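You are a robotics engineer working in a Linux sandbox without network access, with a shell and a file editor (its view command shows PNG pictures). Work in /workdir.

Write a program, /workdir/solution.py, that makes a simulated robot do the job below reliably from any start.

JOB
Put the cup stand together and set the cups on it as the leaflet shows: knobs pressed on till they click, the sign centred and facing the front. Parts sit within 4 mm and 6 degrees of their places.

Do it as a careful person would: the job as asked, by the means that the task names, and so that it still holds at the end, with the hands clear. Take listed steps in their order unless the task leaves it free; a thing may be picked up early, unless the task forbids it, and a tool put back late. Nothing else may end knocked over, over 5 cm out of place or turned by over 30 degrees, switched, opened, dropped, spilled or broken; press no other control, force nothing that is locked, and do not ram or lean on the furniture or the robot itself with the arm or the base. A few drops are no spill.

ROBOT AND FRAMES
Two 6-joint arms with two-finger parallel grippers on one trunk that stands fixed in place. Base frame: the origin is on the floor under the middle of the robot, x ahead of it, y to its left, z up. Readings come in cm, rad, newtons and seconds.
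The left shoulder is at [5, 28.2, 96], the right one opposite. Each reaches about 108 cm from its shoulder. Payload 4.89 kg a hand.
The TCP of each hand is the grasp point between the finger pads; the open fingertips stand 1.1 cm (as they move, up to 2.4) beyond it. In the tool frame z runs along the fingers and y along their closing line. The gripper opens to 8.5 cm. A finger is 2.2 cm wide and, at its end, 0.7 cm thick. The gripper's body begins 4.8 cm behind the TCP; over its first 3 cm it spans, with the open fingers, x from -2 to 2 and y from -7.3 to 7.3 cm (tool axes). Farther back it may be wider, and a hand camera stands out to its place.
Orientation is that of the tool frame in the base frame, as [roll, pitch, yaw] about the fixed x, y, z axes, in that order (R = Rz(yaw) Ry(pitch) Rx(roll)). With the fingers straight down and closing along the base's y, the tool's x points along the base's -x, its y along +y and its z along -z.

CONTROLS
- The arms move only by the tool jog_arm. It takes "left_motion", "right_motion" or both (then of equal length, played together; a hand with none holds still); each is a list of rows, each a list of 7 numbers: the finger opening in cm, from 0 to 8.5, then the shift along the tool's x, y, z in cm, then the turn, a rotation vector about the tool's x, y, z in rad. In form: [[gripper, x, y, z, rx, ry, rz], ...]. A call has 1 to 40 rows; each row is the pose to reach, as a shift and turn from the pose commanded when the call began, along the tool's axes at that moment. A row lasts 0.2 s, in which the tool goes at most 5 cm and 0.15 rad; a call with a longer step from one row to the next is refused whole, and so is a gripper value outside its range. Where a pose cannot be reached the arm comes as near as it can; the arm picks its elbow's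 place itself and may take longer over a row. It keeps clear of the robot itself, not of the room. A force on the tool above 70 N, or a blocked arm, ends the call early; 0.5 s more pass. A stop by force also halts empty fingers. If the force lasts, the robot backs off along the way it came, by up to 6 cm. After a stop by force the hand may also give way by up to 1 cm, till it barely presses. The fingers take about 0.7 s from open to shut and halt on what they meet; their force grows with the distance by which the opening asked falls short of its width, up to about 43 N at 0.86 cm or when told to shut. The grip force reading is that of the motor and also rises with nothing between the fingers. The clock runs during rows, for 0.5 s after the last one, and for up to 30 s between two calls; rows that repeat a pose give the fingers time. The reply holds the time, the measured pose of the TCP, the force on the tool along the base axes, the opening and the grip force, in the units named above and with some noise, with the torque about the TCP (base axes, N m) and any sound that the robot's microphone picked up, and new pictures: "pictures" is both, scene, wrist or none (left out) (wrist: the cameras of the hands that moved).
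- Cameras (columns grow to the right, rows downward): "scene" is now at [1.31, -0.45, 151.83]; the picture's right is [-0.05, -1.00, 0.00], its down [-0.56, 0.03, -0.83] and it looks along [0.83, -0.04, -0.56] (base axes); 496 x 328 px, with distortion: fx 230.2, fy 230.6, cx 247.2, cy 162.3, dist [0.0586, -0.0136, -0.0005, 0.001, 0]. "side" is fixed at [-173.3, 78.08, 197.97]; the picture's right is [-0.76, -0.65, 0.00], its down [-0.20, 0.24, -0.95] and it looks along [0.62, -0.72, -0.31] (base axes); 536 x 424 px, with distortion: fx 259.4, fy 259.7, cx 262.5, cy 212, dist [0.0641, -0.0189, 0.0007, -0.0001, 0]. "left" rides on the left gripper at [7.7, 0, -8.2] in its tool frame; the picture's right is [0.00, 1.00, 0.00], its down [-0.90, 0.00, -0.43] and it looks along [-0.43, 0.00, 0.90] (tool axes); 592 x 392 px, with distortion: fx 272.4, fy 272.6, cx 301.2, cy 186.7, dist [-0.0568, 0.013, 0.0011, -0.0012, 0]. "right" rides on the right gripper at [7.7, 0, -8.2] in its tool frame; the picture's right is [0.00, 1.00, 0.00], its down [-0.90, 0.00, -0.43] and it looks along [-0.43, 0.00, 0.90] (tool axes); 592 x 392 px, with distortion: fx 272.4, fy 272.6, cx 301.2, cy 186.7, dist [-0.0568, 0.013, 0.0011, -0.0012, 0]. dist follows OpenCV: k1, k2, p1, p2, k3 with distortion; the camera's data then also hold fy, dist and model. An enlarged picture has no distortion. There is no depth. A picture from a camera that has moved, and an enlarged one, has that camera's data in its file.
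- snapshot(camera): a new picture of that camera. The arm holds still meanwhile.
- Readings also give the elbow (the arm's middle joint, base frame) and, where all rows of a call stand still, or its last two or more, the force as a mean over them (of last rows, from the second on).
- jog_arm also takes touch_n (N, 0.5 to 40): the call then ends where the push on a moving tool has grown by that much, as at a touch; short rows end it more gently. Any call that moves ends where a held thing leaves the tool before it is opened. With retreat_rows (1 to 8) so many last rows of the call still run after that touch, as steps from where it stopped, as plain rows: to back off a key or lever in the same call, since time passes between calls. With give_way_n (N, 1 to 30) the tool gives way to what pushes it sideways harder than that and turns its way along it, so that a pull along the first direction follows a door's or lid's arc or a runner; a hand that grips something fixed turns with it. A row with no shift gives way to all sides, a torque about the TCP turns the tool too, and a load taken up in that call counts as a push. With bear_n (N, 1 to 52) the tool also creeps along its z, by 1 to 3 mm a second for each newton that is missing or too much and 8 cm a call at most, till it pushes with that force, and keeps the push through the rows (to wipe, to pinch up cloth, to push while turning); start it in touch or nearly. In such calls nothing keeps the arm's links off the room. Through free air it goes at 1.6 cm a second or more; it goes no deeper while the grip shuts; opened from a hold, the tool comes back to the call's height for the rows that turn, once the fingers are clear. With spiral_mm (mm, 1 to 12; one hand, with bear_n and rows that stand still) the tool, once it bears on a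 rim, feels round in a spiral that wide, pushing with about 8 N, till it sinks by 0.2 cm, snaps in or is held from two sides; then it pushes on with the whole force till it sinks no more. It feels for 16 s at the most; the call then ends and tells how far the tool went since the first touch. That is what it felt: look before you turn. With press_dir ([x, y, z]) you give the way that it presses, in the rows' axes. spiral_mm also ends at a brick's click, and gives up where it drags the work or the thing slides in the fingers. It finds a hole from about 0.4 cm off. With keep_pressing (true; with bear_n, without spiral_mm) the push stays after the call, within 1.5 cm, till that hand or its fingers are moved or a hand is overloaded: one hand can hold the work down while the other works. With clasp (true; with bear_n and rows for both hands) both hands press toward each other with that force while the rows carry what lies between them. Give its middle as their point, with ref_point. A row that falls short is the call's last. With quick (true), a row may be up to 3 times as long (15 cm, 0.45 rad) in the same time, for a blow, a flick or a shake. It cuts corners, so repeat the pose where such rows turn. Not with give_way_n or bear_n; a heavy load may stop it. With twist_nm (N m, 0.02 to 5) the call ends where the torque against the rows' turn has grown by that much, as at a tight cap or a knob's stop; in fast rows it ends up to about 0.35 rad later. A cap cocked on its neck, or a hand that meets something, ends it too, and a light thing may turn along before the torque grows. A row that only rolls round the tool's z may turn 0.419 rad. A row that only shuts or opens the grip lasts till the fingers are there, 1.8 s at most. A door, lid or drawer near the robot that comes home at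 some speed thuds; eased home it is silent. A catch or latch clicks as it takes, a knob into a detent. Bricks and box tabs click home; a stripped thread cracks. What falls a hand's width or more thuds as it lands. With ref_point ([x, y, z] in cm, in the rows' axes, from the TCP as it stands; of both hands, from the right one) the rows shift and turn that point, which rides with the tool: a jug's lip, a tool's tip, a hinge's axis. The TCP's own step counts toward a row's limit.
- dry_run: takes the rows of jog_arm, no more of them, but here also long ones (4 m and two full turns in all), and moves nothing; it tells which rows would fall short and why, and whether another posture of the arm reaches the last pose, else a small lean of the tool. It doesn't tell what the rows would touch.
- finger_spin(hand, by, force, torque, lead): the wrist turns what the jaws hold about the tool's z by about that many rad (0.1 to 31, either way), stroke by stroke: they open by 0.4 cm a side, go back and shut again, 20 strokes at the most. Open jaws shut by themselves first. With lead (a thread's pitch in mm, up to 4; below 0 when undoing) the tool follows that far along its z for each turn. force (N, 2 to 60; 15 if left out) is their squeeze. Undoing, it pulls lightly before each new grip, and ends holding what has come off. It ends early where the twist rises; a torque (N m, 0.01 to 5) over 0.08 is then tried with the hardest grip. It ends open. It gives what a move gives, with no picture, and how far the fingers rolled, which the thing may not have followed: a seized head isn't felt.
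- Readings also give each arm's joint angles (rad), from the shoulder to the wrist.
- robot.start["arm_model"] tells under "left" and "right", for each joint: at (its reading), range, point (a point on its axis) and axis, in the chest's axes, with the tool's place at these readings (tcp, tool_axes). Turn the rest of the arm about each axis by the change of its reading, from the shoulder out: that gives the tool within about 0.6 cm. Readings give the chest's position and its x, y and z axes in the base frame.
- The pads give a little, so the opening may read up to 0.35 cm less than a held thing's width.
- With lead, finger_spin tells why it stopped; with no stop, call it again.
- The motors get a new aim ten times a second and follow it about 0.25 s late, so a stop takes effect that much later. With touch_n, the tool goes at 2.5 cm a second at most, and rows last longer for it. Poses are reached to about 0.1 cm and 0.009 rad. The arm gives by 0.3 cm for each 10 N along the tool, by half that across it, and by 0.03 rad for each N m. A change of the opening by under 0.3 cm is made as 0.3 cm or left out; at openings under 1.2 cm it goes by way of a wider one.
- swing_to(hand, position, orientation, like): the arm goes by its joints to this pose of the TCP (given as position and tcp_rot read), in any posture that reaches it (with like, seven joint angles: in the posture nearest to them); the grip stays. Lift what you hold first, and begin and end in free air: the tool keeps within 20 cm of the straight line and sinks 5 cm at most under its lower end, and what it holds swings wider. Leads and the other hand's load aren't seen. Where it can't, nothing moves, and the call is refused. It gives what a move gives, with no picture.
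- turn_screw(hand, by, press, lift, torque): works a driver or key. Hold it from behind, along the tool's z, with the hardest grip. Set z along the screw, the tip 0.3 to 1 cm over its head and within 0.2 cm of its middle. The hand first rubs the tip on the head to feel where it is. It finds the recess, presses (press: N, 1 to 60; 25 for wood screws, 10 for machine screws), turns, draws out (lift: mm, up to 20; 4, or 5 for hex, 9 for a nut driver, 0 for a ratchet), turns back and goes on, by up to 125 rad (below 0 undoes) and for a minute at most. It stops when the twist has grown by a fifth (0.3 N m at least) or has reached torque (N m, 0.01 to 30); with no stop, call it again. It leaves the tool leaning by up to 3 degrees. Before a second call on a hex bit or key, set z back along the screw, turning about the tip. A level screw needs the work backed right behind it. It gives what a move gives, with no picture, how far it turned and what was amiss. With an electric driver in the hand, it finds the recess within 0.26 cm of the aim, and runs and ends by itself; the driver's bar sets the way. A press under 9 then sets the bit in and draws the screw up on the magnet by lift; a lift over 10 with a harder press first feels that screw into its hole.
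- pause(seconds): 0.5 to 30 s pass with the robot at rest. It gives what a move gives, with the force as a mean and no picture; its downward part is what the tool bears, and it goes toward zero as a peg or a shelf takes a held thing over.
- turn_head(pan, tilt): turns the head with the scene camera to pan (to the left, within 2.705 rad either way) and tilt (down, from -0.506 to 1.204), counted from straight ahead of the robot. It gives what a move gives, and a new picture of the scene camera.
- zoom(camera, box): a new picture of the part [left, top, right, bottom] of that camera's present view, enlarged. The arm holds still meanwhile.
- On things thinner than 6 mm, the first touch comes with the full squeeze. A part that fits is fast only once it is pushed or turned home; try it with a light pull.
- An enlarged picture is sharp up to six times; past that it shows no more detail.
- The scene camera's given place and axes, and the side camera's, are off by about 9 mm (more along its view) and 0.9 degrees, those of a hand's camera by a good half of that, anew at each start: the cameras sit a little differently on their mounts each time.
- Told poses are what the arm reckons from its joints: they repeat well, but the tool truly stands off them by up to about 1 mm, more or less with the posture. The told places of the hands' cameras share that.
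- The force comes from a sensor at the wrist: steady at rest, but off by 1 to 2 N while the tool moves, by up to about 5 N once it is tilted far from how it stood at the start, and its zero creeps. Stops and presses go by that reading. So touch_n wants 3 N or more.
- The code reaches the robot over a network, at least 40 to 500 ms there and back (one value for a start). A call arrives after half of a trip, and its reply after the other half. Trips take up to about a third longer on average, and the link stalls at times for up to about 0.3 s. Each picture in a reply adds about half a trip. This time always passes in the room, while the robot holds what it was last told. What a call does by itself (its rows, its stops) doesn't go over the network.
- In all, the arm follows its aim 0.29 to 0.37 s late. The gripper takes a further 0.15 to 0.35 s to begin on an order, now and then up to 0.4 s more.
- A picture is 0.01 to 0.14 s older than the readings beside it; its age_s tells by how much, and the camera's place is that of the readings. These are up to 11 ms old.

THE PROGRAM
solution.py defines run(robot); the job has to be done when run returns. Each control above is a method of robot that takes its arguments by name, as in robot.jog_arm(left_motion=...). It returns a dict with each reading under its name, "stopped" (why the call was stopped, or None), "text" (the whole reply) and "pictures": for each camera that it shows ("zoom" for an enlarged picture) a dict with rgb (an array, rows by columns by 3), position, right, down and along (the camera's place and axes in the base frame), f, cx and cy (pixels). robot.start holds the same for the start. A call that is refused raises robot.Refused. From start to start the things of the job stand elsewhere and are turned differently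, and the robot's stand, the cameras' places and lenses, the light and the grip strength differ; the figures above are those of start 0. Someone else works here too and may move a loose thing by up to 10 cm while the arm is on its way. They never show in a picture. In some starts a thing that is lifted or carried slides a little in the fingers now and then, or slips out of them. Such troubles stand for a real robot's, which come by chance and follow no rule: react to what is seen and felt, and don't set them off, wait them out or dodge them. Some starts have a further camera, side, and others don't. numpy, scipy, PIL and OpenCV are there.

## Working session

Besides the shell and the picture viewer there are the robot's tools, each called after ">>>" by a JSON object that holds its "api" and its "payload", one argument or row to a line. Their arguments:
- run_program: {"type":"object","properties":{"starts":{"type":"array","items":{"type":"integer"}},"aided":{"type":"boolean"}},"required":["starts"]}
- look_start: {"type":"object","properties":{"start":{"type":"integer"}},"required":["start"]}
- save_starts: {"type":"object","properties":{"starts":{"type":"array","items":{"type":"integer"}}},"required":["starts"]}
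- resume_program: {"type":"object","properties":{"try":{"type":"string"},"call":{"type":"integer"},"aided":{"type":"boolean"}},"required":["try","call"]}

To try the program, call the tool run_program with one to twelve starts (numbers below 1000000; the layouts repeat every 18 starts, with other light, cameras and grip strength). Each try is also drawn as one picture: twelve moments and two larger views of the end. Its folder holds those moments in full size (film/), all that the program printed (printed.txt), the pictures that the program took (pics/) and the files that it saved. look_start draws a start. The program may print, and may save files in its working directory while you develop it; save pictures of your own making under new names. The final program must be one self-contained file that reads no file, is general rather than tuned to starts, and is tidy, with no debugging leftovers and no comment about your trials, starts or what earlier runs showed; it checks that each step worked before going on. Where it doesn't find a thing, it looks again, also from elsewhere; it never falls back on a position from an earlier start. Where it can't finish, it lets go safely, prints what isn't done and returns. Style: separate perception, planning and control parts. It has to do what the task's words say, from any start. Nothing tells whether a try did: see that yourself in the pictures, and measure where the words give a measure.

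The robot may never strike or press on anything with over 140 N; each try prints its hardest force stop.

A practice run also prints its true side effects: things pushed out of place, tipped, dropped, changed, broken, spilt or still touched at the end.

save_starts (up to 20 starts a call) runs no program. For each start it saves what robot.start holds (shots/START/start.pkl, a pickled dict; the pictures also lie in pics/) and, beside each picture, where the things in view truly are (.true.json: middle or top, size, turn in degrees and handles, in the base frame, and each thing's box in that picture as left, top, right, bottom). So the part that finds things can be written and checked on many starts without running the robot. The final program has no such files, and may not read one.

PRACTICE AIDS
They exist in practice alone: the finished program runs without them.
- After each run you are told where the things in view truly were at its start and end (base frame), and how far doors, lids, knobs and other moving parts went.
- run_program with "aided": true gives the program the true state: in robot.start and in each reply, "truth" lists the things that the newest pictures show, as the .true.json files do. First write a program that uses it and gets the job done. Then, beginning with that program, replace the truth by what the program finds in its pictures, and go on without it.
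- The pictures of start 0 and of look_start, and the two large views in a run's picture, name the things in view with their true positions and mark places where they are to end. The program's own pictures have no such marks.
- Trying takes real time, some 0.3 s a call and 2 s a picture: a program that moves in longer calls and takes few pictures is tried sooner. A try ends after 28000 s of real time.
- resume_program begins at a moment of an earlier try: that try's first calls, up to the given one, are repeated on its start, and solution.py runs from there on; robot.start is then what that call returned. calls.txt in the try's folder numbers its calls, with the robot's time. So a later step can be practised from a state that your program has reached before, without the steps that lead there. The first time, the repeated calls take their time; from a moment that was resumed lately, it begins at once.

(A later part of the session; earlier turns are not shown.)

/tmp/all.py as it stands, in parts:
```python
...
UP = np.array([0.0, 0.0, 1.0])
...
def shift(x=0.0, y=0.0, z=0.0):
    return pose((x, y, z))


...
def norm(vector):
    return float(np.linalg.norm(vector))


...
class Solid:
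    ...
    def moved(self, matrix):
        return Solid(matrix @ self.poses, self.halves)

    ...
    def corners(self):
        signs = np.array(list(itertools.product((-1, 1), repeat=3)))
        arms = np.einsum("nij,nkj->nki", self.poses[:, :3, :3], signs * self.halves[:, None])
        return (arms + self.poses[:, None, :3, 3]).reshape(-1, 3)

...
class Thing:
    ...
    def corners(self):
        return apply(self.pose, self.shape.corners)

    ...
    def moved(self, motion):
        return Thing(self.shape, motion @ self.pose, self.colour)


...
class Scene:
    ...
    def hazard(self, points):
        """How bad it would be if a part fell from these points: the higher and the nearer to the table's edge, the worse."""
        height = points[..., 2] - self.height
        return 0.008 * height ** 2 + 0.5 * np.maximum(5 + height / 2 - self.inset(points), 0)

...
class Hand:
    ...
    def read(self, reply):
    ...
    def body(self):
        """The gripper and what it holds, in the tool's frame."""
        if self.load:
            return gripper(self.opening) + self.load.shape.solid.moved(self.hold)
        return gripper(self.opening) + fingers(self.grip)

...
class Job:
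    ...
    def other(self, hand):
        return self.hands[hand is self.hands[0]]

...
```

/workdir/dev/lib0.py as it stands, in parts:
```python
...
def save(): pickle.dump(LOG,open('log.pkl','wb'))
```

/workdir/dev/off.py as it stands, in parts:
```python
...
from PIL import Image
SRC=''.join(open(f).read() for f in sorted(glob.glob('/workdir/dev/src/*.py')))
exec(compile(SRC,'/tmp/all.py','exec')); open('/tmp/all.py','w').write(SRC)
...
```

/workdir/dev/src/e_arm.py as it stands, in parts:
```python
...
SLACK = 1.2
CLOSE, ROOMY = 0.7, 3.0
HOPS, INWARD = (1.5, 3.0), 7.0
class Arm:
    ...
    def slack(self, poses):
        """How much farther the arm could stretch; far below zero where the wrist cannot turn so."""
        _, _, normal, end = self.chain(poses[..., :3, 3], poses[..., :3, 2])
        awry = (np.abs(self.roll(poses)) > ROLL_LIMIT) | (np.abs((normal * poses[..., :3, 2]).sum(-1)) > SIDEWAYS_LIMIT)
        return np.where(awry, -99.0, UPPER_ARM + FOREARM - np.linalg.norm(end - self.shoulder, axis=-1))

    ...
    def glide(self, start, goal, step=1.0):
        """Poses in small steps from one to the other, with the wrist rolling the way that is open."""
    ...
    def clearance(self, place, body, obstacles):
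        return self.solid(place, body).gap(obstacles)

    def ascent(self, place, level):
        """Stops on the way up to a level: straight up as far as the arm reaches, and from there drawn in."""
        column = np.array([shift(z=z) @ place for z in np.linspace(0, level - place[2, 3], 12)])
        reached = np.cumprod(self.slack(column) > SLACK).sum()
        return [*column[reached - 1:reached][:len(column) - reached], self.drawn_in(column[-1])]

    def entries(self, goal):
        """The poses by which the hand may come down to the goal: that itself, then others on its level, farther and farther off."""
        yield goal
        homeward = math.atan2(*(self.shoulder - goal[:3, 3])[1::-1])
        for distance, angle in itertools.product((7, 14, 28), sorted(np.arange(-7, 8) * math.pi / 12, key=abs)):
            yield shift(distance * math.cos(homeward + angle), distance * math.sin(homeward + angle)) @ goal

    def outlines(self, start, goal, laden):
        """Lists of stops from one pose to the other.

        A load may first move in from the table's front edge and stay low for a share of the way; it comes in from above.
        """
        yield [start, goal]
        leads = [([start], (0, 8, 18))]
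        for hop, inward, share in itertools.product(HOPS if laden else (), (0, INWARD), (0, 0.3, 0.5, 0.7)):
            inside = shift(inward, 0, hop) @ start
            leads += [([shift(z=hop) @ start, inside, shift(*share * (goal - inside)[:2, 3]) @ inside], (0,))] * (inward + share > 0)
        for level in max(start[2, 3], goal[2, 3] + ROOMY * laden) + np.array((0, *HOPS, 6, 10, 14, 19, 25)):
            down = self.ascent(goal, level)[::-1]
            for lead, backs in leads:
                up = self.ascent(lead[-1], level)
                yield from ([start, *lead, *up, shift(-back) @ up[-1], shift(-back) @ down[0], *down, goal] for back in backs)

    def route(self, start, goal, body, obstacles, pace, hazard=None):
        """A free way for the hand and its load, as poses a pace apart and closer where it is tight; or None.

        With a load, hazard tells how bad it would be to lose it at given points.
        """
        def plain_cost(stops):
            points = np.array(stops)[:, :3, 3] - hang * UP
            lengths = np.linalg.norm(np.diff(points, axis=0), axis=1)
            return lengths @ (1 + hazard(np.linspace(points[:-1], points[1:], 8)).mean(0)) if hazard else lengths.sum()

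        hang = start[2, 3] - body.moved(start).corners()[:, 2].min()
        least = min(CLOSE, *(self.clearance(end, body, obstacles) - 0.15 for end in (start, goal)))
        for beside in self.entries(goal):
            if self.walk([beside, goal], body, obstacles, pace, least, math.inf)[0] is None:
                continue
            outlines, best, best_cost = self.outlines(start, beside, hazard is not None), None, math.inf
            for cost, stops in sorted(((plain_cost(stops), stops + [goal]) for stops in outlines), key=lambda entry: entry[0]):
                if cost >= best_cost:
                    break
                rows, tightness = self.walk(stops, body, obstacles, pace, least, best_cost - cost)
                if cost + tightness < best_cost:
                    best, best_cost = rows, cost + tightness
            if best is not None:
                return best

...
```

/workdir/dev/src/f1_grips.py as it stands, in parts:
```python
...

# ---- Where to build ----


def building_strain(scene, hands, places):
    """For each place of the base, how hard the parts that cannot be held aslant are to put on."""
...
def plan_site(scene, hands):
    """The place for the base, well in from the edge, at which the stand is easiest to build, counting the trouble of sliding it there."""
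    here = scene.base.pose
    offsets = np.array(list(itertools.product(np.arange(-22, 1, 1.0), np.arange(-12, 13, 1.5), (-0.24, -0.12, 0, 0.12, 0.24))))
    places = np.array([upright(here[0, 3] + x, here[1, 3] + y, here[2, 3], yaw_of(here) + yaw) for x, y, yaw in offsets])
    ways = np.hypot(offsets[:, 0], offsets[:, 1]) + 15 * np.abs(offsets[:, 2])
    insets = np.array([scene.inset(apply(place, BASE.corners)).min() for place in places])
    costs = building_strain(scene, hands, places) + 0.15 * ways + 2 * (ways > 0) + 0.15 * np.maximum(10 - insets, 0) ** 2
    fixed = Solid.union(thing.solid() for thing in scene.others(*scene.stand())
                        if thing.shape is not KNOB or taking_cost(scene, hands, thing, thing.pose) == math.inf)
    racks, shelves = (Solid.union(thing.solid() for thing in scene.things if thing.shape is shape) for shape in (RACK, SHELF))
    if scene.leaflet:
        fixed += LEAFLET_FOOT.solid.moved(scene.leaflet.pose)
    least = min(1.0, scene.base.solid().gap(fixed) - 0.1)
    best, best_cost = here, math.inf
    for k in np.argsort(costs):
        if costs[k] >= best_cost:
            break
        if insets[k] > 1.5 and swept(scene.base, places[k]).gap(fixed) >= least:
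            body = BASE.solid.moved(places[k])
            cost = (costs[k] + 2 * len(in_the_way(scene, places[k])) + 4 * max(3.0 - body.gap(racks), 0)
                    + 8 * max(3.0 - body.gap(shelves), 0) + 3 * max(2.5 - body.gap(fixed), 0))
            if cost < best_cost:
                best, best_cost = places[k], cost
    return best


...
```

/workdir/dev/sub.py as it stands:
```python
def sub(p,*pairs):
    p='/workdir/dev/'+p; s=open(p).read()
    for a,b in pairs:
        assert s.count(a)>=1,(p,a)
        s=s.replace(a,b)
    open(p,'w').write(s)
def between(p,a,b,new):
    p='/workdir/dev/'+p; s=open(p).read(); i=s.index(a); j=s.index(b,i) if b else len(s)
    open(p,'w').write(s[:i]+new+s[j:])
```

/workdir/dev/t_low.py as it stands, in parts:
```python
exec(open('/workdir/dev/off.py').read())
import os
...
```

View /tmp/s.png

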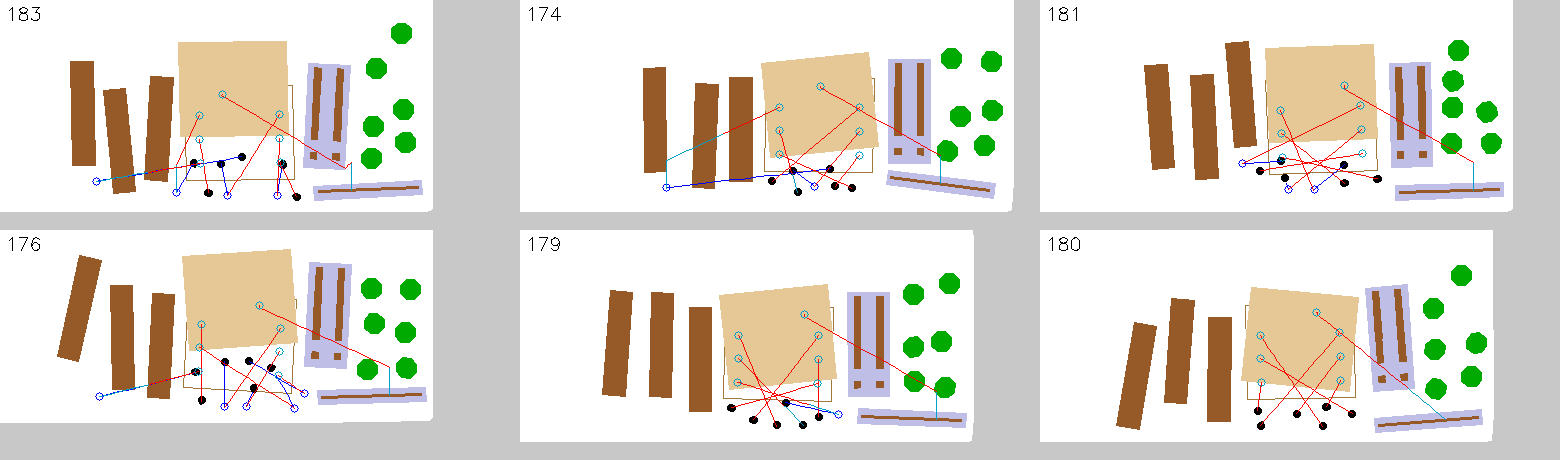

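```bash
cd /workdir; cat > /tmp/e5.py <<'E'
exec(open('/workdir/dev/sub.py').read())
between('src/e_arm.py','    def outlines(',None,'''    def outlines(self, start, goal, laden):
        """Lists of stops from one pose to the other.

        A load may move in from the table's front edge, stay low for a share of the way and climb aslant.  It comes in from above.
        """
        yield [start, goal]
        leads = []
        for hop, inward, share in itertools.product(HOPS if laden else (), (0, INWARD), (0, 0.35, 0.7)):
            inside = shift(inward, 0, hop) @ start
            leads.append([start, shift(z=hop) @ start, inside, shift(*share * (goal - inside)[:2, 3]) @ inside])
        for level in max(start[2, 3], goal[2, 3] + ROOMY * laden) + np.array((0, *HOPS, 6, 10, 14, 19, 25)):
            up, down = self.ascent(start, level), self.ascent(goal, level)[::-1]
            for back in (0, 8, 18):
                yield [start, *up, shift(-back) @ up[-1], shift(-back) @ down[0], *down, goal]
            for lead, steep in itertools.product(leads, (0, 0.35, 1)):
                height = lead[-1][2, 3]
                yield [*lead, *self.ascent(lead[-1], height + steep * max(level - height, 0)), *down, goal]

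    def route(self, start, goal, body, obstacles, pace, hazard=None):
        """A free way for the hand and its load, as poses a pace apart and closer where it is tight; or None.

        With a load, hazard tells how bad it would be to lose it at given points.
        """
        def plain_cost(stops):
            points = np.array(stops)[:, :3, 3] - hang * UP
            lengths = np.linalg.norm(np.diff(points, axis=0), axis=1)
            return lengths @ (1 + hazard(np.linspace(points[:-1], points[1:], 8)).mean(0)) if hazard else lengths.sum()

        def leg(a, b):
            key = a.tobytes() + b.tobytes()
            if key not in legs:
                legs[key] = self.walk(a, b, body, obstacles, pace, least_gap, least_slack)
            return legs[key]

        hang, legs = start[2, 3] - body.moved(start).corners()[:, 2].min(), {}
        least_gap = min(CLOSE, *(self.clearance(end, body, obstacles) - 0.15 for end in (start, goal)))
        least_slack = min(SLACK, self.slack(start), self.slack(goal)) - 0.4
        for beside in (entry for entry in self.entries(goal) if leg(entry, goal)[1] < math.inf):
            outlines, best, best_cost = self.outlines(start, beside, hazard is not None), None, math.inf
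            for cost, stops in sorted(((plain_cost(stops), stops + [goal]) for stops in outlines), key=lambda entry: entry[0]):
                rows = []
                while cost < best_cost and len(stops) > 1:
                    steps, tightness = leg(stops.pop(0), stops[0])
                    rows, cost = rows + steps, cost + tightness
                if cost < best_cost:
                    best, best_cost = rows, cost
            if best is not None:
                return best

    def walk(self, start, goal, body, obstacles, pace, least_gap, least_slack):
        """Paces out a straight leg, and tells the cost of its tightness; infinite if it is blocked or out of reach."""
        if np.allclose(start, goal):
            return [], 0.0
        poses, k, rows, cost = self.glide(start, goal), -1, [], 0.0
        if self.slack(poses).min() < least_slack:
            return [], math.inf
        gap = self.clearance(start, body, obstacles)
        while k < len(poses) - 1:
            stride = int(np.clip(gap, 1, pace))
            k = min(k + stride, len(poses) - 1)
            gap = self.clearance(poses[k], body, obstacles)
            if gap < least_gap:
                return [], math.inf
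            rows.append(poses[k])
            cost += 2 * stride * max(0.0, ROOMY - gap) ** 2
        return rows, cost
''')
sub('src/f1_grips.py',("costs = building_strain(scene, hands, places) + 0.15 * ways + 2 * (ways > 0) + 0.15 * np.maximum(10 - insets, 0) ** 2",
"costs = building_strain(scene, hands, shift(SPARE_REACH) @ places) + 0.15 * ways + 2 * (ways > 0)\n    costs += 0.15 * np.maximum(10 - insets, 0) ** 2"),
("# ---- Where to build ----\n","# ---- Where to build ----\n\nSPARE_REACH = 2.0\n"))
E
python /tmp/e5.py; (OMP_NUM_THREADS=1 timeout 570 python dev/t_low.py all 181 183 174 > /tmp/l1.txt 2>&1 &); OMP_NUM_THREADS=1 timeout 570 python dev/t_low.py all 176 180 179 > /tmp/l2.txt 2>&1; sleep 20; cat /tmp/l1.txt; grep -v mean /tmp/l2.txt
```

```text
183 [77.  2.] p0/2 p2/3 p2/6 p4/4 p2/3 sid0/6 sid0/25 she3/17 she0/17 she0/19 kno0/18 kno6/18 kno5/14 kno6/14 kno5/11 kno10/14 pos0/16 pos0/20 sig3/24 cup0/17 cup1/17 cup6/13 cup8/13 cup4/16 cup2/16 141 s
174 [ 81. -13.] p2/6 p3/6 sid0/6 sid0/20 she0/17 she0/17 she0/21 kno2/18 kno3/18 kno1/14 kno4/16 kno4/11 kno2/11 pos0/17 pos0/6 sig1/24 cup0/17 cup0/17 cup0/13 cup2/19 cup2/16 cup0/16 141 s
176 [81.  2.] p4/4 p0/3 p3/4 p2/4 p0/6 p1/6 sid0/7 sid0/25 she3/17 she0/17 she0/18 kno1/18 kno9/18 kno0/14 kno0/14 kno4/11 kno4/12 pos0/16 pos0/6 sig5/24 cup1/17 cup0/17 cup5/13 cup1/19 cup6/16 cup4/16 163 s
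179 [80. -2.] p0/2 p4/6 sid0/6 sid0/20 she0/17 she0/17 she0/18 kno3/18 kno2/18 kno4/14 kno4/14 kno5/11 kno2/11 pos0/16 pos0/20 sig2/24 cup0/17 cup1/20 cup0/13 cup1/19 cup0/16 cup0/16 97 s
180 [78. -3.] p1/2 p1/2 p7/4 p0/3 sid0/6 sid0/20 she1/17 she0/17 she0/18 kno1/18 kno3/18 kno4/14 kno5/14 kno4/11 kno1/11 pos4/18 pos0/16 sig3/24 cup1/17 cup0/17 cup3/13 cup7/13 cup2/16 cup3/16 119 s
```

```bash
cd /workdir; sleep 30; cat /tmp/l1.txt | tail -9; cp /tmp/low_181.png /tmp/n1.png; cp /tmp/low_176.png /tmp/n2.png; sed "s#/workdir/dev/src/#/tmp/src_26/#" dev/off.py > /tmp/off26.py; sed "s#/workdir/dev/off.py#/tmp/off26.py#" dev/t_low.py > /tmp/t_low26.py; (OMP_NUM_THREADS=1 timeout 500 python /tmp/t_low26.py all 181 183 174 > /tmp/l1.txt 2>&1 &); OMP_NUM_THREADS=1 timeout 500 python /tmp/t_low26.py all 176 180 179 > /tmp/l2.txt 2>&1; sleep 10; echo OLD; grep -hv mean /tmp/l1.txt /tmp/l2.txt;  python -c "
from PIL import Image; import numpy as np
Image.fromarray(np.vstack([np.array(Image.open(f'/tmp/n{k}.png')) for k in (1,2)])).save('/tmp/s.png')"
```

```text
181 [ 76. -10.] p5/6 p0/6 p1/3 p4/6 p0/6 sid0/6 sid0/25 she4/17 she0/17 she0/21 kno1/18 kno0/18 kno2/14 kno0/16 kno7/12 kno7/14 pos0/17 pos0/16 sig4/24 cup1/17 cup0/17 cup5/13 cup3/15 cup5/16 cup4/16 162 s
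tpark 12 top,risk,rows,gap,time: mean [12.17 12.17 12.17 12.17 12.17] max [23.59 23.59 23.59 23.59 23.59] min gap 3.02
p 12 top,risk,rows,gap,time: mean [ 4.66  2.01 14.5   2.01  0.54] max [ 6.    5.02 26.    3.1   1.14] min gap 1.13
sid 6 top,risk,rows,gap,time: mean [14.97  0.   25.83  2.04  0.49] max [25.3   0.   32.    2.6   0.51] min gap 0.8
she 9 top,risk,rows,gap,time: mean [18.03  0.8  43.78  2.34  0.89] max [20.7   4.19 51.    2.8   1.19] min gap 1.92
kno 18 top,risk,rows,gap,time: mean [14.78  3.7  22.33  1.93  0.44] max [17.7  10.2  39.    2.77  0.79] min gap 0.79
pos 6 top,risk,rows,gap,time: mean [15.47  0.   69.67  1.2   3.13] max [20.3   0.   83.    1.4   9.46] min gap 0.8
sig 3 top,risk,rows,gap,time: mean [23.7   2.71 25.33  2.09  0.3 ] max [23.7   3.62 26.    2.29  0.35] min gap 1.94
cup 18 top,risk,rows,gap,time: mean [15.62  2.31 34.94  1.15  1.02] max [19.2   7.72 46.    2.3   1.56] min gap 0.52
OLD
183 [73.  2.] p22/4 p7/4 p1/6 p7/6 p4/4 p8/6 sid0/6 sid0/25 she8/17 she1/17 she0/18 kno0/18 kno16/18 kno7/14 kno9/14 kno14/8 kno23/12 pos0/16 pos0/16 sig16/24 cup6/17 cup1/17 cup14/13 cup8/15 cup41/10 cup24/10 137 s
174 [ 81. -13.] p5/6 p6/6 sid0/6 sid0/20 she0/17 she0/17 she0/18 kno11/18 kno13/18 kno8/14 kno5/14 kno6/11 kno4/11 pos0/17 pos0/6 sig11/24 cup5/17 cup0/17 cup0/13 cup1/13 cup7/10 cup13/10 85 s
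181 [ 74. -10.] p10/6 p1/6 p7/6 p5/4 p4/6 sid0/6 sid0/25 she6/17 she0/17 she0/18 kno0/18 kno13/18 kno5/14 kno13/14 kno10/12 kno10/14 pos0/20 pos0/16 sig17/24 cup8/17 cup0/17 cup9/13 cup6/15 cup31/10 cup25/10 101 s
176 [79.  2.] p10/4 p6/4 p4/4 p0/3 p0/4 p5/6 sid0/8 sid0/25 she6/17 she0/17 she0/18 kno5/18 kno12/18 kno5/14 kno3/14 kno11/11 kno5/12 pos0/16 pos0/20 sig13/24 cup6/17 cup1/17 cup9/13 cup8/13 cup38/10 cup25/10 98 s
179 [73. -2.] p12/4 p16/4 p10/6 p5/4 p6/6 p10/6 sid0/6 sid0/25 she7/17 she0/17 she0/18 kno0/18 kno16/18 kno6/14 kno8/14 kno10/11 kno12/12 pos0/17 pos0/16 sig15/24 cup6/17 cup1/17 cup11/13 cup7/13 cup30/10 cup32/10 110 s
180 [73. -3.] p5/4 p11/4 p12/6 p0/2 p8/4 p2/4 sid0/6 sid0/25 she14/17 she0/17 she0/18 kno1/18 kno17/18 kno6/14 kno12/14 kno16/12 kno7/14 pos0/17 pos0/16 sig17/24 cup8/17 cup1/17 cup13/13 cup8/15 cup43/10 cup27/10 121 s
```

View /tmp/s.png

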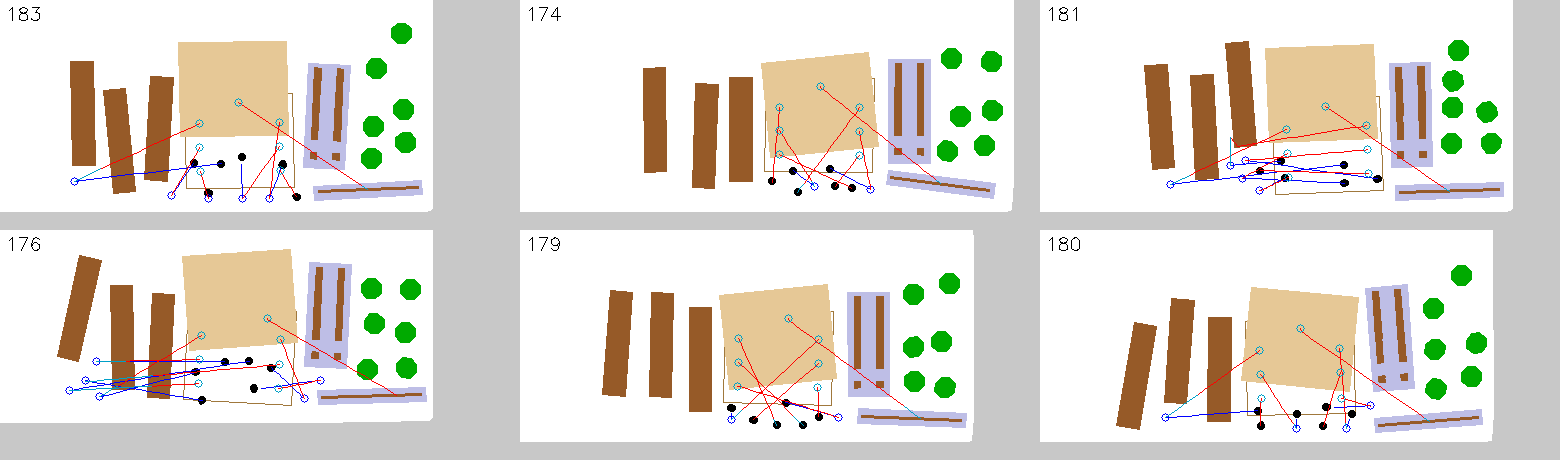

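```bash
cd /workdir; python - <<'E'
exec(open('/workdir/dev/sub.py').read())
sub('src/e_arm.py',('''                while cost < best_cost and len(stops) > 1:
                    steps, tightness = leg(stops.pop(0), stops[0])
                    rows, cost = rows + steps, cost + tightness
''','''                for a, b in zip(stops, stops[1:]):
                    steps, tightness = leg(a, b) if cost < best_cost else ([], math.inf)
                    rows, cost = rows + steps, cost + tightness
'''))
E
dev/mk.sh; OMP_NUM_THREADS=1 nohup python dev/t_low.py all 182 184 185 186 187 170 171 172 173 175 177 178 > /tmp/l3.txt 2>&1 &
```

```text
2732 solution.py
```

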